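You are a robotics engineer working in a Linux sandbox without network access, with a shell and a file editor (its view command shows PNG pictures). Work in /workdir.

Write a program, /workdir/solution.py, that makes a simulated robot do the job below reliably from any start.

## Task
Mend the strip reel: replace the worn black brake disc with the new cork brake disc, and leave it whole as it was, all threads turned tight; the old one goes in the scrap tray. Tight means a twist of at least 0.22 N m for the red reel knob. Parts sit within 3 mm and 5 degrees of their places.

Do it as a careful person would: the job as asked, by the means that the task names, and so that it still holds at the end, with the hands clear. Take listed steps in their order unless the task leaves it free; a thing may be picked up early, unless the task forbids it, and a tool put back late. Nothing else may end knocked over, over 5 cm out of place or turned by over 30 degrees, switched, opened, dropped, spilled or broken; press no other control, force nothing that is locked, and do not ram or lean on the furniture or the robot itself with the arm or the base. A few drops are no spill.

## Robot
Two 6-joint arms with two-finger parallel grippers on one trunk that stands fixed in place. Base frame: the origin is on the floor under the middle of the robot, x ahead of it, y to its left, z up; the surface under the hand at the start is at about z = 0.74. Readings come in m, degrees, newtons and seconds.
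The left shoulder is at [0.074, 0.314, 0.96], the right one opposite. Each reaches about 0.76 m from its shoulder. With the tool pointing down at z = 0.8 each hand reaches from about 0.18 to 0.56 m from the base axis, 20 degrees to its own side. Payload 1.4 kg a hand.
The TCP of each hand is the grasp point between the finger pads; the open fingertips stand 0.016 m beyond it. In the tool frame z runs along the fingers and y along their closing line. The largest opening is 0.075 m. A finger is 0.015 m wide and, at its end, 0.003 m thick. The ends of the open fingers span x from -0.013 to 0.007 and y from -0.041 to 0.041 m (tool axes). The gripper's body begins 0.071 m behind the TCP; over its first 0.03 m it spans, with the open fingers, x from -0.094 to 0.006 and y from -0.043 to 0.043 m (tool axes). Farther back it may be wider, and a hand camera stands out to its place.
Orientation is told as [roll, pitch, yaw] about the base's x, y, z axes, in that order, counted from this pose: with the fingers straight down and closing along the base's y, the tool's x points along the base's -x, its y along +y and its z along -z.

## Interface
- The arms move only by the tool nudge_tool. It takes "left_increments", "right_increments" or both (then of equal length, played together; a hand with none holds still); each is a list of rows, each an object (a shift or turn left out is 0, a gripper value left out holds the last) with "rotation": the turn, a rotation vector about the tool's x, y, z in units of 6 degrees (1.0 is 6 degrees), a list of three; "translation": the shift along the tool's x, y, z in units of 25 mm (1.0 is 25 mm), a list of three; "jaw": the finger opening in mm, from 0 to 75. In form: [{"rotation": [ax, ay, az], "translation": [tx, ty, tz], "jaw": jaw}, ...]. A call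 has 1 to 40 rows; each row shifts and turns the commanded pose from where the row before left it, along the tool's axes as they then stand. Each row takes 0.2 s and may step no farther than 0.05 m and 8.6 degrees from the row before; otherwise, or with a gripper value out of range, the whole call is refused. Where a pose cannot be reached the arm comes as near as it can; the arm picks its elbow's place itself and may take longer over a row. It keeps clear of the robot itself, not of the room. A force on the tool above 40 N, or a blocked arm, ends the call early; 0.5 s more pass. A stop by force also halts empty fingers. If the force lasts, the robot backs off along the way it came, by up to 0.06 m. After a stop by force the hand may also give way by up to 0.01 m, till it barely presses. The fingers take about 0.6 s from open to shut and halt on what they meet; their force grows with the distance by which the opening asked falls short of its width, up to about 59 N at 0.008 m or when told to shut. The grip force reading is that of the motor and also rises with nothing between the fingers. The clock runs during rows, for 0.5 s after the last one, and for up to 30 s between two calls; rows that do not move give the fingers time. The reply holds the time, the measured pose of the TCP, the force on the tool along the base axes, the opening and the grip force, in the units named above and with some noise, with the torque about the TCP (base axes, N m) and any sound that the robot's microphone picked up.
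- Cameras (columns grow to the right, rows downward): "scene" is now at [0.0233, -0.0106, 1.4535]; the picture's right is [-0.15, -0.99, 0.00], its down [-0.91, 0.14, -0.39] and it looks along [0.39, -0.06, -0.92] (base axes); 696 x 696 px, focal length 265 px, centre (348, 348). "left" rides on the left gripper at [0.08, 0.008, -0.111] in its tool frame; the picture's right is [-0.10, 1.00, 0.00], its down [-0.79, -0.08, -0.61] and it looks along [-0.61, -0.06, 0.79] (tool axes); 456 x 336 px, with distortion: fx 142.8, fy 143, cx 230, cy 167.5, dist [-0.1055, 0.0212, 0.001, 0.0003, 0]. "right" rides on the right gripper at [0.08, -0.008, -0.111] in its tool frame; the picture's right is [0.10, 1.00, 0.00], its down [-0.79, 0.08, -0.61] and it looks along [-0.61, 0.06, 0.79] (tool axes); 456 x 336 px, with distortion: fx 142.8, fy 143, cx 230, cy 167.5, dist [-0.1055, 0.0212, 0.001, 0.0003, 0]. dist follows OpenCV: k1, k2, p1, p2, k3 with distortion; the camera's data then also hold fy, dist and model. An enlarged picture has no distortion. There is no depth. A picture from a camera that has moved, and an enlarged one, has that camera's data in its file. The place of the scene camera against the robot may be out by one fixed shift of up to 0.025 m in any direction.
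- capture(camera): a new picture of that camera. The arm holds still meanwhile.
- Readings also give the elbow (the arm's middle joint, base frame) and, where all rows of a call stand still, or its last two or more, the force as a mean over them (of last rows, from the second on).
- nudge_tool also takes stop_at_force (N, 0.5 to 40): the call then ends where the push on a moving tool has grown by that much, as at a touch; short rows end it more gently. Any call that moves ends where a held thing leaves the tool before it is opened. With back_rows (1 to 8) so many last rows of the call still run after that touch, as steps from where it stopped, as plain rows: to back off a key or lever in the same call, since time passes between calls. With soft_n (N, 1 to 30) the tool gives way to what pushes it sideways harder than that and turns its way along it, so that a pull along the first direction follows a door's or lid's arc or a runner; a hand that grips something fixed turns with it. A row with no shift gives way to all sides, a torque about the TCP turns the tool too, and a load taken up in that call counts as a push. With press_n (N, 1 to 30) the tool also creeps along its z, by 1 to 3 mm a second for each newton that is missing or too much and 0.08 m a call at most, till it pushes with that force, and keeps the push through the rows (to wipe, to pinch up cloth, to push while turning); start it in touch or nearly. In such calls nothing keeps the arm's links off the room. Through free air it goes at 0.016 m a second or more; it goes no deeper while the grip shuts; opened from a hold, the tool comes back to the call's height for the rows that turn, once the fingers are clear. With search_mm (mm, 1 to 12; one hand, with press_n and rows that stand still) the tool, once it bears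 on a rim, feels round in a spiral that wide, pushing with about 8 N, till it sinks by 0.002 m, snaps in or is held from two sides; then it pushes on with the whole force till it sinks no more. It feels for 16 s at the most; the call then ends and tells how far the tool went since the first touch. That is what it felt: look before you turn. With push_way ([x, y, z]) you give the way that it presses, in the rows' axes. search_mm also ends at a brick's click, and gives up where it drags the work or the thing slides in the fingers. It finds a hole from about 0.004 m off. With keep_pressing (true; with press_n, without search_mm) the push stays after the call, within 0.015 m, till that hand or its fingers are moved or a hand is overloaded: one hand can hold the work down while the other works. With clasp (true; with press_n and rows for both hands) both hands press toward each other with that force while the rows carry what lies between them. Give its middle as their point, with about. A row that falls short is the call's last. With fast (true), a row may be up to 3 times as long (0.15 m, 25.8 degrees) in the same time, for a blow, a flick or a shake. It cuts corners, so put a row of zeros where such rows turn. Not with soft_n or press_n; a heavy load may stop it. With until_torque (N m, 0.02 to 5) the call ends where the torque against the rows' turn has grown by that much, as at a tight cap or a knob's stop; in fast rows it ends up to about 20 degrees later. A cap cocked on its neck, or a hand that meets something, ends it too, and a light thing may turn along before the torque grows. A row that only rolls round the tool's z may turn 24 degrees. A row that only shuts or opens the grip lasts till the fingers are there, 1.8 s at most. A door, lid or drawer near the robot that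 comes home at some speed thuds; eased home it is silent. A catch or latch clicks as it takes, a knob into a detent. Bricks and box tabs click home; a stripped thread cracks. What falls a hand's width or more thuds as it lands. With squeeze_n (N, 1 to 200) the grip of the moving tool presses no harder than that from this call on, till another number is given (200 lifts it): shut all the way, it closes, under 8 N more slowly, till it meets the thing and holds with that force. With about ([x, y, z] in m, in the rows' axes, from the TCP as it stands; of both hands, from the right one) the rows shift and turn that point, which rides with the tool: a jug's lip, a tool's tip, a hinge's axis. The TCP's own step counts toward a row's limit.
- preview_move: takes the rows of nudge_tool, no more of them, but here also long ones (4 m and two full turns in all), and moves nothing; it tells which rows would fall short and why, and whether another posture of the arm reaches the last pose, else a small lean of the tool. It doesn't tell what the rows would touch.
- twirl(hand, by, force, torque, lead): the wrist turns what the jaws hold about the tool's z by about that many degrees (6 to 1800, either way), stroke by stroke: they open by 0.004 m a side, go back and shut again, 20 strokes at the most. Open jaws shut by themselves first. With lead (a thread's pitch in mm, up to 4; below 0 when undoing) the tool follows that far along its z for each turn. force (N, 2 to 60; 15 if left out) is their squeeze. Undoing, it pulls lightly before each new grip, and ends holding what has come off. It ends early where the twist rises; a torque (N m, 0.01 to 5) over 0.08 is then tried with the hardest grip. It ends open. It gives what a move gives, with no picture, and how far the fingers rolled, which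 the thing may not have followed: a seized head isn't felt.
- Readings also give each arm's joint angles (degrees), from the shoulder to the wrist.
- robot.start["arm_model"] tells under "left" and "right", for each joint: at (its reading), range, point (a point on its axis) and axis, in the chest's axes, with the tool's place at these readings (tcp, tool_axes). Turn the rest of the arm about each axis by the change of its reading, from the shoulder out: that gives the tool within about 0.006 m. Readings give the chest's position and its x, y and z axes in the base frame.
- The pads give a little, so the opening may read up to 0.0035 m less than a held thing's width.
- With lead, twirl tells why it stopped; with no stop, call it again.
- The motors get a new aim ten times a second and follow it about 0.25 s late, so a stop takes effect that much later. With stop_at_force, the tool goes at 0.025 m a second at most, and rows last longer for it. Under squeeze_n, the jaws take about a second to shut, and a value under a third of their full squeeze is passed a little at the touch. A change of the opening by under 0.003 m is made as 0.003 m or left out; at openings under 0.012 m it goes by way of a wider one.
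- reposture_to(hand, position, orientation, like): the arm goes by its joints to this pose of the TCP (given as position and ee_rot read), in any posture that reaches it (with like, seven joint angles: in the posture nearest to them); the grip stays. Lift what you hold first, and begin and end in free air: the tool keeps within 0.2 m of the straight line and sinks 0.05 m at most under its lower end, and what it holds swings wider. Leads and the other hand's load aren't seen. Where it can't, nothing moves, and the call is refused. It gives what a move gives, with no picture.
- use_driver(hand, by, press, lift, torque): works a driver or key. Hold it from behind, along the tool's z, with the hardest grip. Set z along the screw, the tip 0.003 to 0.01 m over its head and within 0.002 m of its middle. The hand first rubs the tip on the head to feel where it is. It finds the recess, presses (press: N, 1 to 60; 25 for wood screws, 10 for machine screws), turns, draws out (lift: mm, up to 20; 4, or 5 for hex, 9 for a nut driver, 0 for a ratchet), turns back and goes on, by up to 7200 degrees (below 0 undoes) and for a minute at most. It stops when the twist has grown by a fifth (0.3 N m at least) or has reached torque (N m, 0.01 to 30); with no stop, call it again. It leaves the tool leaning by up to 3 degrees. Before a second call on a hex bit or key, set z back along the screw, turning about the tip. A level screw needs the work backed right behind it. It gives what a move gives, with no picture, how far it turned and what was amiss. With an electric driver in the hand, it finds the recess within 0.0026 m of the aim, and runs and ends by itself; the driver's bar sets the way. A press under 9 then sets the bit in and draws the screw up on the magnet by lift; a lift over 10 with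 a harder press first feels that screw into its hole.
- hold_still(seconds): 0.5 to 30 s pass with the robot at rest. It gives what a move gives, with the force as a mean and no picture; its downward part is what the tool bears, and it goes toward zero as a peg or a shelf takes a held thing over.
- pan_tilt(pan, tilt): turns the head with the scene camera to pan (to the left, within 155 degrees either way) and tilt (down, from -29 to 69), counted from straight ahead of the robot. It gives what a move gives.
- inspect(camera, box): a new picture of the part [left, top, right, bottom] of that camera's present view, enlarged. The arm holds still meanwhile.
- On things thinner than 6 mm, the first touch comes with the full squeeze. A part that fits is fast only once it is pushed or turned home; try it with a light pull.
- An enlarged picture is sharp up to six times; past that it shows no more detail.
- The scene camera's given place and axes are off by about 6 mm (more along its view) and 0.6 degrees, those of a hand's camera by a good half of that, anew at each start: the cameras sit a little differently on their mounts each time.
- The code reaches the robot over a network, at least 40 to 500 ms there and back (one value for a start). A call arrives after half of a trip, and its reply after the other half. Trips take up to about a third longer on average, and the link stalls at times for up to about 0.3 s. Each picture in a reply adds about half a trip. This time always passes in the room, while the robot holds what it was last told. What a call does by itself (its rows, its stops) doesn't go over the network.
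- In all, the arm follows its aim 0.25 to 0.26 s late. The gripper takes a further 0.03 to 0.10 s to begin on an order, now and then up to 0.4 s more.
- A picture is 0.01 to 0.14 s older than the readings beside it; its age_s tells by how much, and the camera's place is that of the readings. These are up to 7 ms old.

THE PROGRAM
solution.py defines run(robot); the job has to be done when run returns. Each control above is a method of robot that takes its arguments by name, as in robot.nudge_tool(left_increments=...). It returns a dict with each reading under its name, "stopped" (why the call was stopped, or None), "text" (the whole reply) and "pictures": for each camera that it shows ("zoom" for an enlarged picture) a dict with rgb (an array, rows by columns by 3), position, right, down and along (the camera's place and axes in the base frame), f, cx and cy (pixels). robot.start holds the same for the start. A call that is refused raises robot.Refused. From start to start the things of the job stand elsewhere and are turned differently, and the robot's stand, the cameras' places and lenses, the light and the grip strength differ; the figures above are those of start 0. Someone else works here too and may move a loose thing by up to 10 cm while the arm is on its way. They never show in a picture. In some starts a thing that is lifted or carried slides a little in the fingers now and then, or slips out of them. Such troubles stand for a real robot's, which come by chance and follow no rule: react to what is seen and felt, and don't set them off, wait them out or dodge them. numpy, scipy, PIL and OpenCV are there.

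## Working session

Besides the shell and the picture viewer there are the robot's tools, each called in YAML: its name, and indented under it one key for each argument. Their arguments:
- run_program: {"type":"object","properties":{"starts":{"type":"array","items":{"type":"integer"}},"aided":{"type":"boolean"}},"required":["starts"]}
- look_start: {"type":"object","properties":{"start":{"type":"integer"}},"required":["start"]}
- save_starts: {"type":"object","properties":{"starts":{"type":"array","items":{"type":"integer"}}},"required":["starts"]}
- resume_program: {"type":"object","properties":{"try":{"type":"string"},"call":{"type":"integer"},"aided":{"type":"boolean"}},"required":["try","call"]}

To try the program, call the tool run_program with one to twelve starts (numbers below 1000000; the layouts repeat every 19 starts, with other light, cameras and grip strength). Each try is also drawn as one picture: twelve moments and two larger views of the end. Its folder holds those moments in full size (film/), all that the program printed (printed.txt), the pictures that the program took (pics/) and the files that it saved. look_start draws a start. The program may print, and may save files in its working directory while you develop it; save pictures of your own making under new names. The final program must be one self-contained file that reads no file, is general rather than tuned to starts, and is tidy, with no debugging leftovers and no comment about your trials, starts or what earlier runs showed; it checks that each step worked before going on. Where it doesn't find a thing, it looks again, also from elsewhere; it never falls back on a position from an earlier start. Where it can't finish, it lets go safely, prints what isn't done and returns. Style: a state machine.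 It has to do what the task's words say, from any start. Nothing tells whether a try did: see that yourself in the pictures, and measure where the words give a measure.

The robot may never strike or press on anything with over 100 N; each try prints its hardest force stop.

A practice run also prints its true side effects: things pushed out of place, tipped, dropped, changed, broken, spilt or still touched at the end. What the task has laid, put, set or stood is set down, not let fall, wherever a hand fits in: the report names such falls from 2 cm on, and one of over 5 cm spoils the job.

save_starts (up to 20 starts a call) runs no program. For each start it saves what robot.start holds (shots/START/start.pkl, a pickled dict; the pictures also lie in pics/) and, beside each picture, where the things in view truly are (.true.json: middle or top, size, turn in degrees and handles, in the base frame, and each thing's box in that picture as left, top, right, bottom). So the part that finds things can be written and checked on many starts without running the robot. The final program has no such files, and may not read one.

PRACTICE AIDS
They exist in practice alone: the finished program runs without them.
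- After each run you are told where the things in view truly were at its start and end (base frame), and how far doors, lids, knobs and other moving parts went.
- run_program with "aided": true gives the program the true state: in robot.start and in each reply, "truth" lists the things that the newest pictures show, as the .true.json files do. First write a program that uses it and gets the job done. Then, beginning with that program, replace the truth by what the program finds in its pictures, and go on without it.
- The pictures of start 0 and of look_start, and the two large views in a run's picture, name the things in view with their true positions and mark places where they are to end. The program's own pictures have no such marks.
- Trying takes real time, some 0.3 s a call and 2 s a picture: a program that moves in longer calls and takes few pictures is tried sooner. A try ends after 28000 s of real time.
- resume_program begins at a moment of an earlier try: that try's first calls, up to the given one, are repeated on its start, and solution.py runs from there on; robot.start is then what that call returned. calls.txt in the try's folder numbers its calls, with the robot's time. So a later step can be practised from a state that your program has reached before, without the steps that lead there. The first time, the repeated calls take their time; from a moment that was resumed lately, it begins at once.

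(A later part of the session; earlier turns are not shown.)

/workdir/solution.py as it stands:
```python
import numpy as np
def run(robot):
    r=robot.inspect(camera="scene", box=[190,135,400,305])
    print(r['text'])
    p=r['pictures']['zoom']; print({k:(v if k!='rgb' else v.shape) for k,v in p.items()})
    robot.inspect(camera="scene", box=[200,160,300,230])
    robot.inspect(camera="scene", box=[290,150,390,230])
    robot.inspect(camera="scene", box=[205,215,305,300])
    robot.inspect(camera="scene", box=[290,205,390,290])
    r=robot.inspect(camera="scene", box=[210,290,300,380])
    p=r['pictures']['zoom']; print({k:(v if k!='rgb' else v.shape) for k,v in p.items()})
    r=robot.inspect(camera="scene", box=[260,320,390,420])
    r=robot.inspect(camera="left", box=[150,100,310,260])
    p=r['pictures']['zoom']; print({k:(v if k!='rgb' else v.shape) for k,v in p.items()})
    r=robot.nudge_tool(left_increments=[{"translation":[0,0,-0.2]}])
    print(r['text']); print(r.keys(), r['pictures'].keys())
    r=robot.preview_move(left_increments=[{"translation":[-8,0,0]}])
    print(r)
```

run_program:
  starts: [18]

```text
start 18: the program ran to its end; ended at 7 s after 10 calls; force stops 0; side effects: none; picture: runs/002_start18/film.png
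truly, at the start (base frame, m): new cork brake disc middle [0.378, -0.027, 0.745], turned 42.0 degrees; brass coil reel middle [0.427, 0.23, 0.799], turned -90.0 degrees; black star keeper middle [0.427, 0.23, 0.806], turned -90.0 degrees; yellow brake spring middle [0.427, 0.23, 0.828], turned -90.0 degrees; red reel knob middle [0.427, 0.23, 0.848], turned -90.0 degrees; scrap tray top [0.341, 0.108, 0.744], turned 163.0 degrees; yellow plug middle [0.335, -0.442, 0.747], turned 1.0 degrees; white plug middle [0.251, -0.442, 0.747], turned 1.0 degrees; scrap tray middle [0.341, 0.108, 0.752], turned 163.0 degrees
truly, at the end (base frame, m): new cork brake disc middle [0.378, -0.027, 0.745], turned 42.0 degrees; brass coil reel middle [0.427, 0.23, 0.799], turned -90.0 degrees; black star keeper middle [0.427, 0.23, 0.806], turned -90.0 degrees; yellow brake spring middle [0.427, 0.23, 0.828], turned -90.0 degrees; red reel knob middle [0.427, 0.23, 0.848], turned -90.0 degrees; scrap tray top [0.341, 0.108, 0.744], turned 163.0 degrees; yellow plug middle [0.335, -0.442, 0.747], turned 1.0 degrees; white plug middle [0.251, -0.442, 0.747], turned 1.0 degrees; scrap tray middle [0.341, 0.108, 0.752], turned 163.0 degrees
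 'right': array([ 0.052 , -0.9986,  0.    ]), 'down': array([-0.8774, -0.0457, -0.4775]), 'along': array([ 0.4769,  0.0248, -0.8786]), 'f': 1121.8, 'cx': 523.7, 'cy': 772.2, 'age_s': 0.047, 'rgb': (696, 696, 3)}
{'position': array([0.0335, 0.0042, 1.4608]), 'right': array([ 0.052 , -0.9986,  0.    ]), 'down': array([-0.8774, -0.0457, -0.4775]), 'along': array([ 0.4769,  0.0248, -0.8786]), 'f': 2617.6, 'cx': 1067.2, 'cy': 448.5, 'age_s': 0.024, 'rgb': (696, 696, 3)}
{'position': array([0.2242, 0.3843, 1.1242]), 'right': array([0.0857, 0.9963, 0.0026]), 'down': array([ 0.7936, -0.0698,  0.6044]), 'along': array([ 0.6024, -0.0497, -0.7967]), 'f': 278.6, 'cx': 228.1, 'cy': 139.6, 'age_s': 0.036, 'rgb': (334, 456, 3)}
clock: 6.1
left_position: [0.3042, 0.378, 1.0179]
left_ee_rot: [0.1, 0.3, 0.6]
left_contact_force: [-2.0, -1.7, -0.4]
left_wrist_torque: [0.0, -0.04, 0.01]
left_width: 0.075
left_grip_force: 0.1
left_joint angles: [-15.1, 6.5, 0.0, 89.1, 84.7, 90.2, -14.5]
left_elbow: [0.108, 0.3131, 1.2218]
right_position: [0.4, -0.2999, 0.8844]
right_ee_rot: [0.2, -0.3, 0.0]
right_contact_force: [0.4, 0.6, 0.3]
right_wrist_torque: [0.01, 0.01, -0.02]
right_width: 0.075
right_grip_force: 0.1
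right_joint angles: [-0.1, 27.1, 0.0, 92.8, 59.8, 89.8, -0.1]
right_elbow: [0.2, -0.3, 1.1949]
left joints allow a turn about the tool's z of: [110.0, -140.0]
chest position: [0.0001, -0.0, 0.9602]
chest axes: [[1.0, 0.0, 0.0], [0.0, 1.0, 0.0], [0.0, 0.0, 1.0]]
head pan, tilt: [3.0, 61.5]
dict_keys(['stopped', 'text', 'clock', 'left_position', 'left_ee_rot', 'left_contact_force', 'left_wrist_torque', 'left_width', 'left_grip_force', 'left_joint angles', 'left_elbow', 'right_position', 'right_ee_rot', 'right_contact_force', 'right_wrist_torque', 'right_width', 'right_grip_force', 'right_joint angles', 'right_elbow', "left joints allow a turn about the tool's z of", 'chest position', 'chest axes', 'head pan, tilt', 'pictures']) dict_keys([])
{'stopped': None, 'text': 'left hand would fall short: row 1 (row 1: joint 4 at its end (1 is at the shoulder); short by 0.138 m and 0.0 degrees; no clear posture reaches the last pose from here; it does with the tool turned by [0.0, -15.0, 0.0] degrees about the base axes)', 'left hand would fall short': 'row 1 (row 1: joint 4 at its end (1 is at the shoulder); short by 0.138 m and 0.0 degrees; no clear posture reaches the last pose from here; it does with the tool turned by [0.0, -15.0, 0.0] degrees about the base axes)', 'pictures': {}}
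```

```bash
cd /workdir; ls runs/002_start18 runs/002_start18/pics; cat runs/002_start18/calls.txt; cd runs/002_start18/pics; python3 -c "
import cv2,numpy as np,glob
f=sorted(glob.glob('*zoom*.png')); print(f)
ims=[cv2.imread(x) for x in f]
print([i.shape for i in ims])
ims=[cv2.resize(i,(696,696)) if i.shape[:2]!=(696,696) else i for i in ims]
cv2.imwrite('/workdir/v/a.png',np.vstack([np.hstack(ims[1:3]),np.hstack(ims[3:5])]))
cv2.imwrite('/workdir/v/b.png',np.hstack(ims[5:7]))
"
```

```text
runs/002_start18:
calls.txt
film
film.png
pics
printed.txt
solution.py

runs/002_start18/pics:
000_left.json
000_left.png
000_right.json
000_right.png
000_scene.json
000_scene.png
001_zoom.json
001_zoom.png
002_zoom.json
002_zoom.png
003_zoom.json
003_zoom.png
004_zoom.json
004_zoom.png
005_zoom.json
005_zoom.png
006_zoom.json
006_zoom.png
007_zoom.json
007_zoom.png
008_zoom.json
008_zoom.png
1 0.2 s inspect
2 0.9 s inspect
3 1.7 s inspect
4 2.3 s inspect
5 3.0 s inspect
6 3.6 s inspect
7 4.2 s inspect
8 4.8 s inspect
9 6.1 s nudge_tool
10 6.6 s preview_move
['001_zoom.png', '002_zoom.png', '003_zoom.png', '004_zoom.png', '005_zoom.png', '006_zoom.png', '007_zoom.png', '008_zoom.png']
[(696, 696, 3), (696, 696, 3), (696, 696, 3), (696, 696, 3), (696, 696, 3), (696, 696, 3), (696, 696, 3), (334, 456, 3)]
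```

View /workdir/v/a.png

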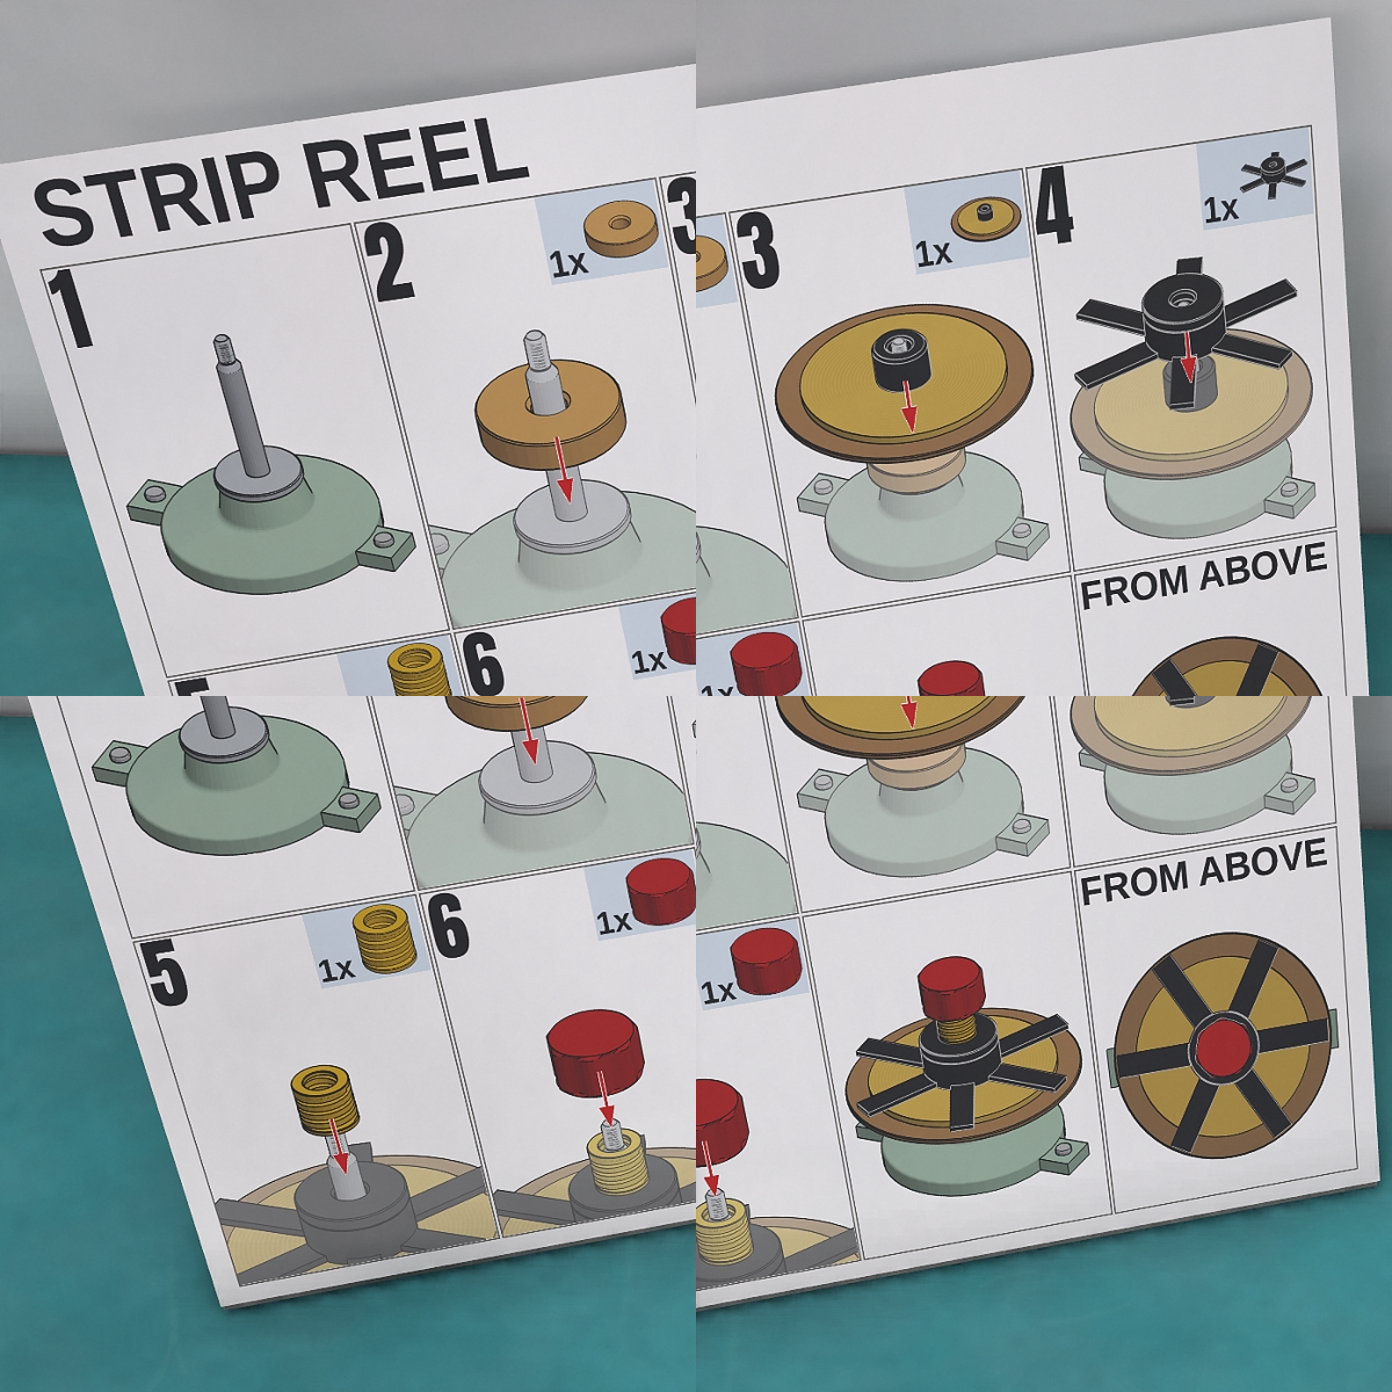

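View /workdir/v/b.png

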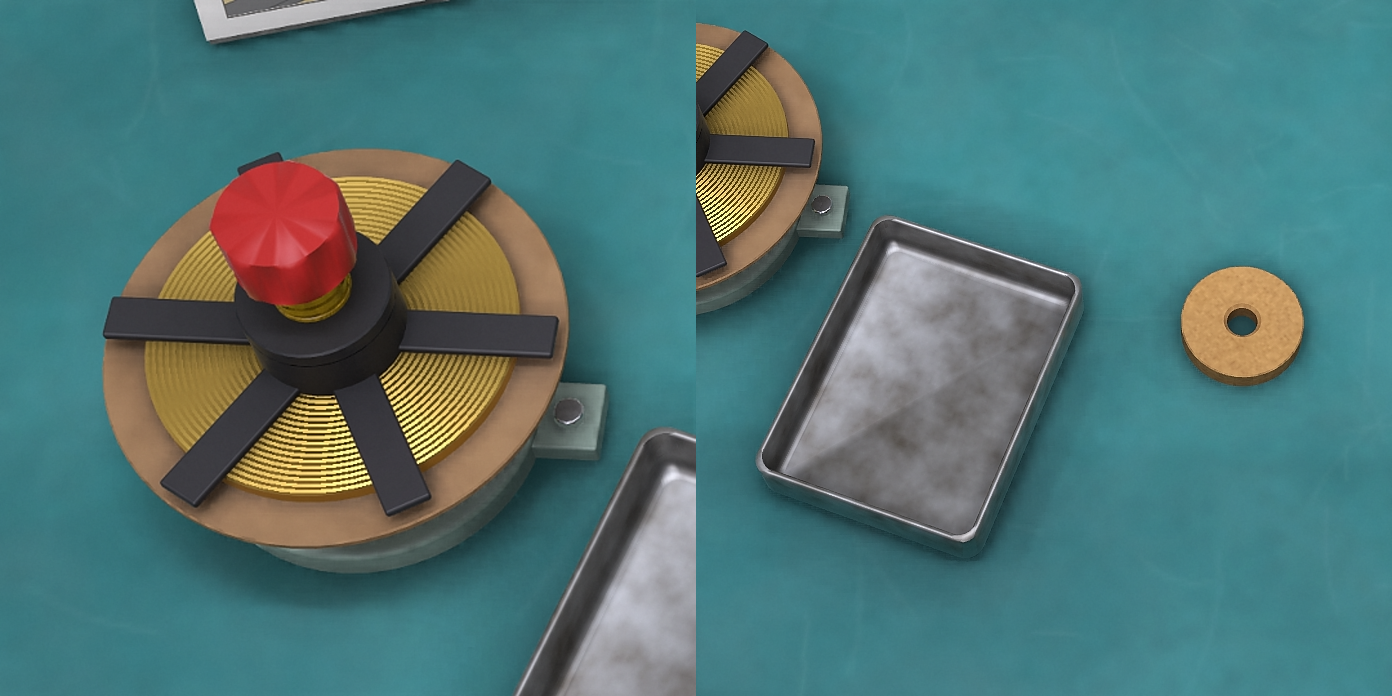

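```bash
cd /workdir; mkdir -p dev; cat > dev/kin0.py <<'EOF'
import pickle, numpy as np
from scipy.spatial.transform import Rotation as Rot
from scipy.optimize import least_squares
class Arm:
    def __init__(s,m,chest):
        s.at=np.radians(m['at']); s.pt=np.array(m['point'])+chest; s.ax=np.array(m['axis'],float)
        s.rng=np.radians(m['range']); s.T0=np.eye(4); s.T0[:3,3]=np.array(m['tcp'])+chest; s.T0[:3,:3]=np.array(m['tool_axes']).T
    def fk(s,q):
        T=np.eye(4)
        for i in range(7):
            if i==2: continue
            a=s.ax[i]/np.linalg.norm(s.ax[i]); R=Rot.from_rotvec(a*(q[i]-s.at[i])).as_matrix()
            E=np.eye(4);E[:3,:3]=R;E[:3,3]=s.pt[i]-R@s.pt[i]; T=T@E
        return T@s.T0
    def ik(s,p,R,q0):
        idx=[0,1,3,4,5,6]
        def f(x):
            q=np.zeros(7);q[idx]=x;T=s.fk(q)
            return np.r_[T[:3,3]-p,0.2*Rot.from_matrix(T[:3,:3]@R.T).as_rotvec()]
        r=least_squares(f,np.clip(q0[idx],s.rng[idx,0]+1e-3,s.rng[idx,1]-1e-3),bounds=(s.rng[idx,0],s.rng[idx,1]))
        q=np.zeros(7);q[idx]=r.x
        return q,np.linalg.norm(r.fun)
D=np.diag([-1.,1,-1])
if __name__=='__main__':
  np.set_printoptions(precision=4,suppress=True,linewidth=200)
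  for s in [0,5,18]:
    d=pickle.load(open(f'shots/{s}/start.pkl','rb'))
    for h in ['left','right']:
        A=Arm(d['arm_model'][h],np.array(d['chest position']))
        q=np.radians([0,0,0,90,90,90,0]); 
        T=np.eye(4); out=[]
        for i in range(7):
            if i==2: continue
            out.append(np.r_[T[:3,:3]@A.pt[i]+T[:3,3],T[:3,:3]@A.ax[i]])
            a=A.ax[i]/np.linalg.norm(A.ax[i]); R=Rot.from_rotvec(a*(q[i]-A.at[i])).as_matrix()
            E=np.eye(4);E[:3,:3]=R;E[:3,3]=A.pt[i]-R@A.pt[i]; T=T@E
        if s==0: print(np.array(out))
        print(s,h,A.fk(q)[:3].ravel())
  A=Arm(d['arm_model']['left'],np.array(d['chest position']))
  for z in [0.757,0.8,0.85,0.88,0.9,0.92,0.95,0.98]:
    row=[]
    for r in np.arange(0.1,0.6,0.04):
        q,e=A.ik(np.array([0.06+r,0.3,z]),D,np.radians([0,30,0,90,60,90,0]))
        row.append('%.2f:%s'%(r,'%d/%d/%d'%tuple(np.degrees(q[[1,3,4]])) if e<1e-3 else '-'))
    print(z,' '.join(row))
EOF
python3 dev/kin0.py
```

```text
[[ 0.06    0.3     0.9191  0.      0.     -1.    ]
 [ 0.08    0.3     0.96    0.0001  1.      0.    ]
 [ 0.08    0.3     1.224   0.0001  1.     -0.    ]
 [ 0.325   0.3     1.284   0.0001  1.      0.    ]
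 [ 0.3645  0.3     1.21    1.     -0.0001 -0.0001]
 [ 0.325   0.3     1.1747  0.0001  0.0001  1.    ]]
0 left [-1.      0.0001 -0.0001  0.281   0.0001  1.     -0.0001  0.3     0.0001 -0.0001 -1.      1.0437]
[[ 0.06   -0.3     0.9191  0.      0.      1.    ]
 [ 0.0799 -0.3     0.96    0.      1.      0.    ]
 [ 0.08   -0.3     1.224   0.      1.     -0.    ]
 [ 0.325  -0.3     1.284   0.      1.      0.    ]
 [ 0.3645 -0.3     1.21   -1.      0.0001  0.    ]
 [ 0.325  -0.3     1.1748 -0.     -0.0001 -1.    ]]
0 right [-1.      0.0001 -0.      0.281   0.0001  1.     -0.0001 -0.3     0.     -0.0001 -1.      1.0438]
5 left [-1.     -0.     -0.      0.281  -0.      1.     -0.0001  0.3     0.     -0.0001 -1.      1.0436]
5 right [-1.      0.0001  0.0001  0.2811  0.0001  1.     -0.0001 -0.3    -0.0001 -0.0001 -1.      1.0436]
18 left [-1.     -0.     -0.0001  0.2811 -0.      1.      0.0001  0.3     0.0002  0.0001 -1.      1.0439]
18 right [-1.     -0.      0.0001  0.2811  0.      1.     -0.0001 -0.3    -0.0001 -0.0001 -1.      1.0439]
0.757 0.10:2/164/12 0.14:9/155/14 0.18:16/146/17 0.22:22/136/20 0.26:28/126/25 0.30:34/115/30 0.34:40/103/35 0.38:47/90/42 0.42:55/74/49 0.46:66/53/60 0.50:- 0.54:- 0.58:-
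0.8 0.10:-11/160/31 0.14:-1/152/29 0.18:6/143/29 0.22:13/134/31 0.26:20/124/34 0.30:27/113/38 0.34:35/101/43 0.38:42/87/49 0.42:51/72/56 0.46:62/50/66 0.50:- 0.54:- 0.58:-
0.85 0.10:-22/153/49 0.14:-11/146/45 0.18:-2/137/44 0.22:6/129/44 0.26:14/119/46 0.30:22/108/49 0.34:29/96/53 0.38:38/83/58 0.42:47/66/65 0.46:61/41/77 0.50:- 0.54:- 0.58:-
0.88 0.10:-26/147/58 0.14:-15/141/54 0.18:-5/133/52 0.22:3/124/51 0.26:11/115/53 0.30:19/104/55 0.34:27/93/59 0.38:36/79/64 0.42:46/61/71 0.46:62/32/85 0.50:- 0.54:- 0.58:-
0.9 0.10:-27/143/63 0.14:-17/137/59 0.18:-7/130/57 0.22:1/121/56 0.26:9/112/57 0.30:18/102/59 0.34:26/90/63 0.38:35/75/68 0.42:46/57/75 0.46:- 0.50:- 0.54:- 0.58:-
0.92 0.10:-28/139/69 0.14:-18/133/64 0.18:-8/126/62 0.22:0/118/61 0.26:8/109/62 0.30:16/98/64 0.34:25/86/67 0.38:35/72/72 0.42:46/52/80 0.46:- 0.50:- 0.54:- 0.58:-
0.95 0.10:-29/132/76 0.14:-19/127/71 0.18:-10/120/69 0.22:-1/112/68 0.26:7/103/69 0.30:15/93/70 0.34:25/80/74 0.38:35/65/79 0.42:- 0.46:- 0.50:- 0.54:- 0.58:-
0.98 0.10:-28/125/82 0.14:-19/120/78 0.18:-10/114/76 0.22:-1/106/75 0.26:6/97/75 0.30:15/86/77 0.34:25/73/81 0.38:36/56/87 0.42:- 0.46:- 0.50:- 0.54:- 0.58:-
```

View /workdir/runs/002_start18/pics/008_zoom.png

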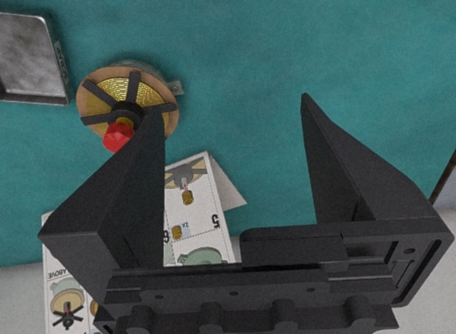

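```bash
cd /workdir; cat > dev/base0.py <<'EOF'
import numpy as np, pickle, time
from scipy.spatial.transform import Rotation as Rot
np.set_printoptions(precision=4,suppress=True,linewidth=200)
DOWN=np.diag([-1.,1,-1])
def rz(a): return Rot.from_euler('z',a,degrees=True).as_matrix()
def pose_of(r,h):
    return np.array(r[h+'_position']), Rot.from_euler('xyz',r[h+'_ee_rot'],degrees=True).as_matrix()@DOWN
class B:
    def __init__(s,robot):
        s.robot=robot; s.r=robot.start; s.cmd={h:pose_of(s.r,h) for h in('left','right')}; s.log=[]
    def call(s,name,**k):
        r=getattr(s.robot,name)(**k)
        s.log.append((name,k,r))
        if 'left_position' in r: s.r=r
        return r
    def rows(s,h,p,R,step=0.02,deg=6,jaw=None,n=None):
        p0,R0=s.cmd[h]; rv=Rot.from_matrix(R0.T@R).as_rotvec()
        n=n or max(1,int(np.ceil(max(np.linalg.norm(p-p0)/step,np.degrees(np.linalg.norm(rv))/deg))))
        out=[]
        for i in range(n):
            Ri=R0@Rot.from_rotvec(rv*i/n).as_matrix()
            row={'translation':(Ri.T@(p-p0)/n/0.025).tolist(),'rotation':(np.degrees(rv)/n/6).tolist()}
            if jaw is not None: row['jaw']=jaw
            out.append(row)
        return out
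    def go(s,h,p,R=None,step=0.02,jaw=None,n=None,still=0,quiet=False,**k):
        p=np.array(p,float); R=s.cmd[h][1] if R is None else R
        rows=s.rows(h,p,R,step,jaw=jaw,n=n)+[{}]*still
        r=s.call('nudge_tool',**{h+'_increments':rows},**k); s.cmd[h]=(p,R)
        if not quiet: s.show(h)
        return r
    def show(s,h,tag=''):
        r=s.r; p,R=pose_of(r,h); pc,Rc=s.cmd[h]
        print(tag,'t%.1f'%r['clock'],'p',p,'err mm',np.round((p-pc)*1e3,1),'rot err',np.round(np.degrees(Rot.from_matrix(R@Rc.T).as_rotvec()),1),'F',r[h+'_contact_force'],'T',r[h+'_wrist_torque'],'w',r[h+'_width'],r[h+'_grip_force'],r['stopped'] or '')
    def save(s):
        pickle.dump(s.log,open('log.pkl','wb'))
def truth(r,name):
    for t in r['truth']:
        if t['name']==name and 'centre' in t: return t
EOF
cat dev/base0.py > solution.py; cat >> solution.py <<'EOF'
def run(robot):
    b=B(robot); h='left'
    print(robot.start['truth'])
    k=np.array(truth(robot.start,'red reel knob')['centre'])
    b.go(h,k+[-0.05,0,0.09],DOWN)
    b.go(h,k+[0,0,0.05],DOWN)
    b.go(h,k+[0,0,0.05],DOWN)
    b.call('hold_still',seconds=3); b.show(h)
    b.call('capture',camera=h)
    b.call('inspect',camera=h,box=[130,60,330,210])
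    b.call('inspect',camera=h,box=[190,110,266,166])
    b.call('inspect',camera='scene',box=[180,200,340,380])
    p=k+[0,0,0.05]
    for ax in range(3):
        print('axis',ax)
        for d in [1]*5+[-1]*8+[1]*3:
            p=p+np.eye(3)[ax]*d*1e-3
            b.go(h,p)
    for yaw in [-45,-90,0,45,90]:
        b.go(h,p,rz(yaw)@DOWN); print(b.r['left_joint angles'])
        b.call('capture',camera=h)
        b.call('inspect',camera=h,box=[130,60,330,210])
    b.save()
EOF
```

```text
(no output)
```

run_program:
  starts: [18]
  aided: true

```text
start 18: the program ran to its end; ended at 89 s after 71 calls; force stops 0; side effects: none; picture: runs/003_start18/film.png
truly, at the start (base frame, m): new cork brake disc middle [0.378, -0.027, 0.745], turned 42.0 degrees; brass coil reel middle [0.427, 0.23, 0.799], turned -90.0 degrees; black star keeper middle [0.427, 0.23, 0.806], turned -90.0 degrees; yellow brake spring middle [0.427, 0.23, 0.828], turned -90.0 degrees; red reel knob middle [0.427, 0.23, 0.848], turned -90.0 degrees; scrap tray top [0.341, 0.108, 0.744], turned 163.0 degrees; yellow plug middle [0.335, -0.442, 0.747], turned 1.0 degrees; white plug middle [0.251, -0.442, 0.747], turned 1.0 degrees; scrap tray middle [0.341, 0.108, 0.752], turned 163.0 degrees
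truly, at the end (base frame, m): new cork brake disc middle [0.378, -0.027, 0.745], turned 42.0 degrees; brass coil reel middle [0.427, 0.23, 0.799], turned -90.0 degrees; black star keeper middle [0.427, 0.23, 0.806], turned -90.0 degrees; yellow brake spring middle [0.427, 0.23, 0.828], turned -90.0 degrees; red reel knob middle [0.427, 0.23, 0.848], turned -90.0 degrees; scrap tray top [0.341, 0.108, 0.744], turned 163.0 degrees; yellow plug middle [0.335, -0.442, 0.747], turned 1.0 degrees; scrap tray middle [0.341, 0.108, 0.752], turned 163.0 degrees; white plug middle [0.251, -0.442, 0.747], turned 1.0 degrees; strip reel leaflet middle [0.72, 0.138, 0.873], turned -74.0 degrees
55.0 p [0.4275 0.2294 0.9024] err mm [ 0.5 -0.6 -0.6] rot err [-0.2 -0.   0.5] F [0.2, -0.2, -0.5] T [0.0, 0.0, 0.01] w 0.075 0.1 
 t56.2 p [0.4275 0.2294 0.9023] err mm [ 0.5 -0.6  0.3] rot err [-0.2 -0.   0.5] F [0.0, -0.2, -0.1] T [-0.02, -0.01, 0.0] w 0.075 0.0 
 t57.3 p [0.4273 0.2296 0.9015] err mm [ 0.3 -0.4  0.5] rot err [-0.2 -0.   0.5] F [0.6, -0.8, 0.1] T [0.04, -0.01, 0.0] w 0.075 0.0 
 t58.4 p [0.4269 0.2288 0.9006] err mm [-0.1 -1.2  0.6] rot err [-0.2 -0.   0.4] F [2.1, -0.3, -0.2] T [-0.01, 0.01, -0.01] w 0.075 0.0 
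 t59.6 p [0.4271 0.2293 0.9001] err mm [ 0.1 -0.7  1.1] rot err [-0.2 -0.   0.4] F [-0.4, 0.3, 0.1] T [-0.01, -0.01, 0.05] w 0.075 0.1 
 t60.8 p [0.4265 0.2297 0.8986] err mm [-0.5 -0.3  0.6] rot err [-0.2  0.1  0.5] F [-0.3, -0.7, -0.7] T [-0.02, 0.03, 0.04] w 0.075 0.1 
 t62.0 p [0.4266 0.2296 0.8973] err mm [-0.4 -0.4  0.3] rot err [-0.2  0.1  0.4] F [-1.1, 0.2, 0.7] T [0.02, 0.03, 0.04] w 0.075 0.1 
 t63.2 p [0.4266 0.2294 0.8974] err mm [-0.4 -0.6  1.4] rot err [-0.2 -0.   0.4] F [-0.2, -0.7, -0.2] T [0.0, 0.04, 0.01] w 0.075 0.2 
 t64.2 p [0.426  0.2293 0.8952] err mm [-1.  -0.7  0.2] rot err [-0.2  0.1  0.4] F [-1.8, 1.3, -0.3] T [0.02, 0.02, 0.01] w 0.075 0.1 
 t65.4 p [0.4266 0.2294 0.8958] err mm [-0.4 -0.6 -0.2] rot err [-0.2 -0.   0.4] F [-1.3, 0.4, -0.6] T [-0.01, -0.02, -0.02] w 0.075 0.1 
 t66.5 p [0.4264 0.2298 0.8962] err mm [-0.6 -0.2 -0.8] rot err [-0.2 -0.   0.4] F [-0.8, -1.0, 0.0] T [0.0, -0.03, 0.01] w 0.075 0.1 
 t67.6 p [0.4265 0.2292 0.897 ] err mm [-0.5 -0.8 -1. ] rot err [-0.2 -0.   0.3] F [0.5, 1.0, -0.2] T [-0.06, 0.01, 0.03] w 0.075 0.1 
 t70.2 p [0.4265 0.2304 0.8978] err mm [-0.5  0.4 -0.2] rot err [0.1 0.1 0.4] F [2.1, 0.4, 0.6] T [0.03, -0.02, 0.01] w 0.075 0.0 
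[14.2, 32.7, 0.0, 81.1, 66.3, 90.0, -30.4]
 t74.2 p [0.4275 0.2303 0.8978] err mm [ 0.5  0.3 -0.2] rot err [0.1 0.3 0.4] F [1.7, 0.1, 0.1] T [-0.01, 0.02, 0.01] w 0.075 0.0 
[17.2, 27.1, 0.0, 89.7, 63.5, 90.0, -72.4]
 t79.4 p [0.4267 0.2291 0.8977] err mm [-0.3 -0.9 -0.3] rot err [ 0.1  0.1 -0.3] F [-1.5, 0.2, 0.0] T [0.01, -0.03, -0.07] w 0.075 0.0 
[9.8, 34.2, 0.0, 78.9, 67.1, 90.1, 9.5]
 t83.4 p [0.4272 0.2299 0.8973] err mm [ 0.2 -0.1 -0.7] rot err [ 0.1  0.3 -0. ] F [0.3, 0.0, -1.5] T [-0.03, 0.01, -0.04] w 0.075 0.1 
[5.6, 30.6, 0.0, 84.5, 65.2, 90.1, 50.7]
 t87.6 p [0.4268 0.2296 0.8977] err mm [-0.2 -0.4 -0.3] rot err [ 0.1  0.2 -0.2] F [-1.9, 0.2, -0.2] T [0.04, 0.0, -0.03] w 0.075 0.0 
[4.2, 23.4, 0.0, 95.0, 61.8, 90.1, 94.0]
```

```bash
cd /workdir; d=$(ls -d runs/* | tail -1); ls $d $d/pics | tr '\n' ' '; tail -n +2 $d/printed.txt | cut -c1-170
```

```text
runs/003_start18: calls.txt film film.png log.pkl pics printed.txt solution.py  runs/003_start18/pics: 000_left.json 000_left.png 000_right.json 000_right.png 000_scene.json 000_scene.png 006_left.json 006_left.png 007_zoom.json 007_zoom.png 009_zoom.json 009_zoom.png 010_zoom.json 010_zoom.png 070_left.json 070_left.png 071_zoom.json 071_zoom.png 073_left.json 073_left.png 074_zoom.json 074_zoom.png 077_left.json 077_left.png 078_zoom.json 078_zoom.png 081_left.json 081_left.png 082_zoom.json 082_zoom.png 085_left.json 085_left.png 086_zoom.json 086_zoom.png  t2.8 p [0.3757 0.23   0.9385] err mm [-1.3  0.   0.5] rot err [-0.3  0.1  0.2] F [-1.8, -0.9, 0.4] T [-0.01, -0.01, 0.0] w 0.075 0.1 
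 t4.5 p [0.4256 0.2297 0.8988] err mm [-1.4 -0.3  0.8] rot err [-0.2  0.2  0.5] F [-0.9, 0.1, -0.8] T [0.0, 0.0, 0.03] w 0.075 0.1 
 t5.7 p [0.4256 0.2297 0.8989] err mm [-1.4 -0.3  0.9] rot err [-0.2  0.2  0.5] F [-1.6, 0.3, -0.5] T [0.03, 0.01, 0.0] w 0.075 0.2 
 t9.7 p [0.4258 0.2298 0.8989] err mm [-1.2 -0.2  0.9] rot err [-0.2  0.1  0.5] F [-1.2, 0.2, 0.3] T [-0.02, 0.04, 0.01] w 0.075 0.0 
axis 0
 t13.3 p [0.4272 0.2294 0.8984] err mm [-0.8 -0.6  0.4] rot err [-0.2  0.1  0.4] F [-1.1, -0.5, -0.4] T [0.0, 0.0, -0.03] w 0.075 0.1 
 t14.4 p [0.4285 0.2296 0.8987] err mm [-0.5 -0.4  0.7] rot err [-0.3 -0.1  0.4] F [-2.1, -0.4, -0.3] T [-0.03, -0.03, -0.04] w 0.075 0.0 
 t15.6 p [0.4292 0.2298 0.8984] err mm [-0.8 -0.2  0.4] rot err [-0.3 -0.   0.5] F [-0.6, -0.4, -0.4] T [0.01, 0.01, 0.01] w 0.075 0.1 
 t16.7 p [0.4313 0.2293 0.8986] err mm [ 0.3 -0.7  0.6] rot err [-0.3 -0.1  0.4] F [-1.0, -0.2, -0.2] T [-0.02, 0.01, -0.01] w 0.075 0.1 
 t17.9 p [0.432  0.2295 0.8987] err mm [ 0.  -0.5  0.7] rot err [-0.3 -0.1  0.5] F [-1.3, 0.6, -0.6] T [0.02, 0.02, 0.01] w 0.075 0.1 
 t19.0 p [0.4307 0.2297 0.8972] err mm [-0.3 -0.3 -0.8] rot err [-0.2  0.1  0.5] F [0.5, -1.0, -0.9] T [-0.01, 0.04, 0.01] w 0.075 0.1 
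 t20.1 p [0.429  0.2295 0.8969] err mm [-1.  -0.5 -1.1] rot err [-0.2  0.2  0.4] F [1.4, -0.2, 0.2] T [0.0, -0.01, 0.0] w 0.075 0.1 
 t21.3 p [0.429  0.2295 0.8969] err mm [ 0.  -0.5 -1.1] rot err [-0.2  0.2  0.4] F [0.3, -0.6, 1.0] T [-0.02, 0.0, 0.01] w 0.075 0.0 
 t22.4 p [0.4273 0.2295 0.8973] err mm [-0.7 -0.5 -0.7] rot err [-0.2  0.2  0.3] F [0.3, 0.5, 0.1] T [0.01, -0.01, 0.0] w 0.075 0.1 
 t23.6 p [0.4268 0.2295 0.8978] err mm [-0.2 -0.5 -0.2] rot err [-0.2  0.1  0.3] F [1.4, -0.2, 0.0] T [0.0, 0.01, -0.03] w 0.075 0.1 
 t24.7 p [0.4253 0.2302 0.8971] err mm [-0.7  0.2 -0.9] rot err [-0.2  0.2  0.3] F [-1.1, -0.3, 0.6] T [-0.07, 0.0, 0.01] w 0.075 0.1 
 t25.9 p [0.4245 0.23   0.8969] err mm [-0.5  0.  -1.1] rot err [-0.2  0.2  0.3] F [1.9, 0.3, 0.3] T [0.0, 0.04, 0.04] w 0.075 0.1 
 t27.0 p [0.4239 0.2297 0.8972] err mm [-0.1 -0.3 -0.8] rot err [-0.2  0.2  0.3] F [1.0, 0.1, -0.5] T [-0.01, 0.01, -0.02] w 0.075 0.1 
 t28.1 p [0.4238 0.2297 0.8972] err mm [-1.2 -0.3 -0.8] rot err [-0.2  0.2  0.3] F [0.9, -0.6, -0.1] T [0.0, 0.02, 0.0] w 0.075 0.1 
 t29.4 p [0.4256 0.2295 0.8978] err mm [-0.4 -0.5 -0.2] rot err [-0.2 -0.   0.3] F [-0.6, 0.1, -1.2] T [0.02, 0.0, 0.03] w 0.075 0.1 
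 t30.6 p [0.427  0.2302 0.898 ] err mm [0.  0.2 0. ] rot err [-0.3 -0.1  0.4] F [-2.5, -0.5, -0.9] T [-0.01, -0.04, 0.02] w 0.075 0.1 
axis 1
 t31.8 p [0.427  0.2303 0.8983] err mm [ 0.  -0.7  0.3] rot err [-0.3 -0.1  0.4] F [-1.9, -0.6, -1.0] T [-0.03, 0.04, -0.01] w 0.075 0.0 
 t32.9 p [0.4272 0.2312 0.8983] err mm [ 0.2 -0.8  0.3] rot err [-0.3 -0.1  0.4] F [-0.7, -0.7, -0.4] T [-0.01, -0.06, -0.02] w 0.075 0.0 
 t34.1 p [0.4272 0.2325 0.898 ] err mm [ 0.2 -0.5  0. ] rot err [-0.2 -0.1  0.4] F [0.2, 0.2, -0.5] T [-0.04, -0.01, 0.01] w 0.075 0.0 
 t35.3 p [0.4272 0.2328 0.8981] err mm [ 0.2 -1.2  0.1] rot err [-0.2 -0.1  0.5] F [-0.5, -0.6, -0.7] T [-0.02, 0.01, -0.01] w 0.075 0.2 
 t36.4 p [0.4274 0.234  0.8982] err mm [ 0.4 -1.   0.2] rot err [-0.2 -0.1  0.5] F [0.0, -0.6, 0.3] T [0.01, 0.02, 0.01] w 0.075 0.0 
 t37.6 p [0.4274 0.2336 0.8982] err mm [ 0.4 -0.4  0.2] rot err [-0.2 -0.1  0.4] F [-0.8, -0.5, -0.7] T [-0.01, 0.02, 0.03] w 0.075 0.1 
 t38.8 p [0.4276 0.2328 0.8981] err mm [ 0.6 -0.2  0.1] rot err [-0.2 -0.1  0.4] F [-1.5, -0.9, -0.4] T [0.01, 0.01, 0.01] w 0.075 0.1 
 t39.9 p [0.4271 0.2322 0.8982] err mm [0.1 0.2 0.2] rot err [-0.2 -0.1  0.2] F [0.3, -0.7, 0.1] T [-0.01, 0.0, 0.02] w 0.075 0.1 
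 t41.0 p [0.4275 0.2309 0.8985] err mm [ 0.5 -0.1  0.5] rot err [-0.3 -0.1  0.2] F [-1.4, 0.4, -0.2] T [-0.05, -0.01, -0.02] w 0.075 0.0 
 t42.2 p [0.4274 0.23   0.8984] err mm [0.4 0.  0.4] rot err [-0.3 -0.2  0.2] F [-0.4, 0.3, 0.1] T [0.0, 0.0, -0.03] w 0.075 0.0 
 t43.3 p [0.4276 0.2289 0.8987] err mm [ 0.6 -0.1  0.7] rot err [-0.3 -0.1  0.1] F [-1.2, 0.4, -0.1] T [-0.03, -0.02, -0.01] w 0.075 0.0 
 t44.5 p [0.4269 0.2276 0.8983] err mm [-0.1 -0.4  0.3] rot err [-0.3 -0.1  0.1] F [-0.1, -0.2, 0.3] T [-0.01, 0.0, -0.03] w 0.075 0.0 
 t45.7 p [0.427  0.2267 0.8988] err mm [ 0.  -0.3  0.8] rot err [-0.3 -0.1  0.1] F [-1.6, 1.0, 0.7] T [-0.01, 0.01, -0.03] w 0.075 0.0 
 t46.8 p [0.4272 0.2274 0.8983] err mm [ 0.2 -0.6  0.3] rot err [-0.3 -0.1  0.2] F [-0.8, -0.8, -0.4] T [0.01, 0.02, -0.01] w 0.075 0.1 
 t48.0 p [0.4272 0.2279 0.8985] err mm [ 0.2 -1.1  0.5] rot err [-0.3 -0.1  0.3] F [-0.4, 0.0, 0.1] T [-0.02, -0.01, 0.0] w 0.075 0.1 
 t49.2 p [0.4268 0.2288 0.8984] err mm [-0.2 -1.2  0.4] rot err [-0.2 -0.   0.4] F [0.4, -0.1, -0.3] T [0.02, -0.01, 0.02] w 0.075 0.0 
axis 2
 t50.4 p [0.4266 0.229  0.8987] err mm [-0.4 -1.  -0.3] rot err [-0.2 -0.   0.4] F [-0.9, 0.5, -0.2] T [-0.03, -0.01, 0.0] w 0.075 0.1 
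 t51.5 p [0.4265 0.2291 0.8989] err mm [-0.5 -0.9 -1.1] rot err [-0.2 -0.   0.4] F [0.3, 1.1, -0.9] T [0.0, -0.04, 0.03] w 0.075 0.0 
 t52.6 p [0.4266 0.2291 0.8996] err mm [-0.4 -0.9 -1.4] rot err [-0.2  0.1  0.4] F [0.3, 1.0, -0.4] T [0.01, 0.0, -0.03] w 0.075 0.1 
 t53.9 p [0.4275 0.2291 0.9013] err mm [ 0.5 -0.9 -0.7] rot err [-0.2 -0.1  0.5] F [0.2, -0.3, 0.2] T [-0.02, 0.02, 0.03] w 0.075 0.0 
 t55.0 p [0.4275 0.2294 0.9024] err mm [ 0.5 -0.6 -0.6] rot err [-0.2 -0.   0.5] F [0.2, -0.2, -0.5] T [0.0, 0.0, 0.01] w 0.075 0.1 
 t56.2 p [0.4275 0.2294 0.9023] err mm [ 0.5 -0.6  0.3] rot err [-0.2 -0.   0.5] F [0.0, -0.2, -0.1] T [-0.02, -0.01, 0.0] w 0.075 0.0 
 t57.3 p [0.4273 0.2296 0.9015] err mm [ 0.3 -0.4  0.5] rot err [-0.2 -0.   0.5] F [0.6, -0.8, 0.1] T [0.04, -0.01, 0.0] w 0.075 0.0 
 t58.4 p [0.4269 0.2288 0.9006] err mm [-0.1 -1.2  0.6] rot err [-0.2 -0.   0.4] F [2.1, -0.3, -0.2] T [-0.01, 0.01, -0.01] w 0.075 0.0 
 t59.6 p [0.4271 0.2293 0.9001] err mm [ 0.1 -0.7  1.1] rot err [-0.2 -0.   0.4] F [-0.4, 0.3, 0.1] T [-0.01, -0.01, 0.05] w 0.075 0.1 
 t60.8 p [0.4265 0.2297 0.8986] err mm [-0.5 -0.3  0.6] rot err [-0.2  0.1  0.5] F [-0.3, -0.7, -0.7] T [-0.02, 0.03, 0.04] w 0.075 0.1 
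 t62.0 p [0.4266 0.2296 0.8973] err mm [-0.4 -0.4  0.3] rot err [-0.2  0.1  0.4] F [-1.1, 0.2, 0.7] T [0.02, 0.03, 0.04] w 0.075 0.1 
 t63.2 p [0.4266 0.2294 0.8974] err mm [-0.4 -0.6  1.4] rot err [-0.2 -0.   0.4] F [-0.2, -0.7, -0.2] T [0.0, 0.04, 0.01] w 0.075 0.2 
 t64.2 p [0.426  0.2293 0.8952] err mm [-1.  -0.7  0.2] rot err [-0.2  0.1  0.4] F [-1.8, 1.3, -0.3] T [0.02, 0.02, 0.01] w 0.075 0.1 
 t65.4 p [0.4266 0.2294 0.8958] err mm [-0.4 -0.6 -0.2] rot err [-0.2 -0.   0.4] F [-1.3, 0.4, -0.6] T [-0.01, -0.02, -0.02] w 0.075 0.1 
 t66.5 p [0.4264 0.2298 0.8962] err mm [-0.6 -0.2 -0.8] rot err [-0.2 -0.   0.4] F [-0.8, -1.0, 0.0] T [0.0, -0.03, 0.01] w 0.075 0.1 
 t67.6 p [0.4265 0.2292 0.897 ] err mm [-0.5 -0.8 -1. ] rot err [-0.2 -0.   0.3] F [0.5, 1.0, -0.2] T [-0.06, 0.01, 0.03] w 0.075 0.1 
 t70.2 p [0.4265 0.2304 0.8978] err mm [-0.5  0.4 -0.2] rot err [0.1 0.1 0.4] F [2.1, 0.4, 0.6] T [0.03, -0.02, 0.01] w 0.075 0.0 
[14.2, 32.7, 0.0, 81.1, 66.3, 90.0, -30.4]
 t74.2 p [0.4275 0.2303 0.8978] err mm [ 0.5  0.3 -0.2] rot err [0.1 0.3 0.4] F [1.7, 0.1, 0.1] T [-0.01, 0.02, 0.01] w 0.075 0.0 
[17.2, 27.1, 0.0, 89.7, 63.5, 90.0, -72.4]
 t79.4 p [0.4267 0.2291 0.8977] err mm [-0.3 -0.9 -0.3] rot err [ 0.1  0.1 -0.3] F [-1.5, 0.2, 0.0] T [0.01, -0.03, -0.07] w 0.075 0.0 
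[9.8, 34.2, 0.0, 78.9, 67.1, 90.1, 9.5]
 t83.4 p [0.4272 0.2299 0.8973] err mm [ 0.2 -0.1 -0.7] rot err [ 0.1  0.3 -0. ] F [0.3, 0.0, -1.5] T [-0.03, 0.01, -0.04] w 0.075 0.1 
[5.6, 30.6, 0.0, 84.5, 65.2, 90.1, 50.7]
 t87.6 p [0.4268 0.2296 0.8977] err mm [-0.2 -0.4 -0.3] rot err [ 0.1  0.2 -0.2] F [-1.9, 0.2, -0.2] T [0.04, 0.0, -0.03] w 0.075 0.0 
[4.2, 23.4, 0.0, 95.0, 61.8, 90.1, 94.0]
```

```bash
cd /workdir; cat > dev/mont.py <<'EOF'
import sys,cv2,numpy as np,os
# usage: mont.py out cols width files...
out,cols,w=sys.argv[1],int(sys.argv[2]),int(sys.argv[3])
ims=[]
for f in sys.argv[4:]:
    i=cv2.imread(f); h=int(i.shape[0]*w/i.shape[1]); i=cv2.resize(i,(w,h),interpolation=cv2.INTER_AREA if w<i.shape[1] else cv2.INTER_CUBIC)
    cv2.putText(i,os.path.basename(f)[:-4],(3,14),0,0.5,(0,255,255),1); ims.append(i)
rows=[]
for k in range(0,len(ims),cols):
    r=ims[k:k+cols]; H=max(i.shape[0] for i in r)
    r=[np.pad(i,((0,H-i.shape[0]),(0,0),(0,0))) for i in r]; r=np.hstack(r); rows.append(np.pad(r,((0,0),(0,cols*w-r.shape[1]),(0,0))))
cv2.imwrite(out,np.vstack(rows))
EOF
cd runs/003_start18/pics; python3 /workdir/dev/mont.py /workdir/v/a.png 3 456 006_left.png 007_zoom.png 009_zoom.png 010_zoom.png 074_zoom.png 086_zoom.png; cat 007_zoom.json 009_zoom.json 006_left.json; head -c 1500 ../printed.txt
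```

```text
{"position": [0.3458, 0.2374, 1.0096], "right": [0.0883, 0.9961, -0.0024], "down": [0.7905, -0.0685, 0.6087], "along": [0.6062, -0.0556, -0.7934], "f": 288.7, "cx": 228.2, "cy": 242.8, "age_s": 0.033}{"position": [0.3458, 0.2374, 1.0096], "right": [0.0882, 0.9961, -0.0024], "down": [0.7904, -0.0685, 0.6088], "along": [0.6062, -0.0556, -0.7933], "f": 829.5, "cx": 240.1, "cy": 342.5, "age_s": 0.036}{"position": [0.3458, 0.2374, 1.0096], "right": [0.0883, 0.9961, -0.0024], "down": [0.7905, -0.0685, 0.6087], "along": [0.6062, -0.0556, -0.7934], "f": 142.8, "cx": 230.0, "cy": 167.5, "fy": 143.0, "dist": [-0.1055, 0.0212, 0.001, 0.0003, 0], "model": "radial", "age_s": 0.03}[{'name': 'new cork brake disc', 'centre': [0.378, -0.027, 0.745], 'size': [0.054, 0.054, 0.011], 'yaw': 42.0, 'tilt': 0, 'foot_top_z': [0.74, 0.751]}, {'name': 'brass coil reel', 'centre': [0.427, 0.23, 0.799], 'size': [0.14, 0.14, 0.025], 'yaw': -90.0, 'tilt': 0, 'foot_top_z': [0.787, 0.812]}, {'name': 'black star keeper', 'centre': [0.427, 0.23, 0.806], 'size': [0.136, 0.125, 0.023], 'yaw': -90.0, 'tilt': 0, 'foot_top_z': [0.795, 0.818]}, {'name': 'yellow brake spring', 'centre': [0.427, 0.23, 0.828], 'size': [0.023, 0.023, 0.02], 'yaw': -90.0, 'tilt': 0, 'foot_top_z': [0.818, 0.838]}, {'name': 'red reel knob', 'centre': [0.427, 0.23, 0.848], 'size': [0.038, 0.038, 0.02], 'yaw': -90.0, 'tilt': 0, 'foot_top_z': [0.838, 0.858]}, {'name': 'scrap tray', 'top': [0.341, 0.108, 0.744], 'size': [0.124, 0.094], 'yaw': 163.0}, {'name': 'yellow plug', 'centre': [0.335, -0.442, 0.747], 'size': [0.015, 0.015, 0.05], 'yaw': 1.0, 'tilt': 90, 'foot_top_z': [0.739, 0.756]}, {'name': 'white plug', 'centre': [0.251, -0.442, 0.747], 'size': [0.015, 0.015, 0.07], 'yaw': 1.0, 'tilt': 90, 'foot_top_z': [0.739, 0.756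]}, {'name': 'scrap tray', 'centre': [0.341, 0.108, 0.752], 'size': [0.13, 0.1, 0.025], 'yaw': 163.0, 'tilt': 0, 'foot_top_z': [0.74, 0.765]}]
 t2.8 p [0.3757 0.23   0.9385] err mm [-1.3  0.   0.5] rot err [-0.3  0.1  0.2] F [-1.8, -0.9, 0.4] T [-0.01, -0.01, 0.0] w 0.075 0.1 
 t4.5 p [0.4256 0.2297 0.8988] err mm [-1.4 -0.3  0.8] rot err [-0.2  0.2  0.5] F [-0.9, 0.1, -0.8] T [0.0, 0
```

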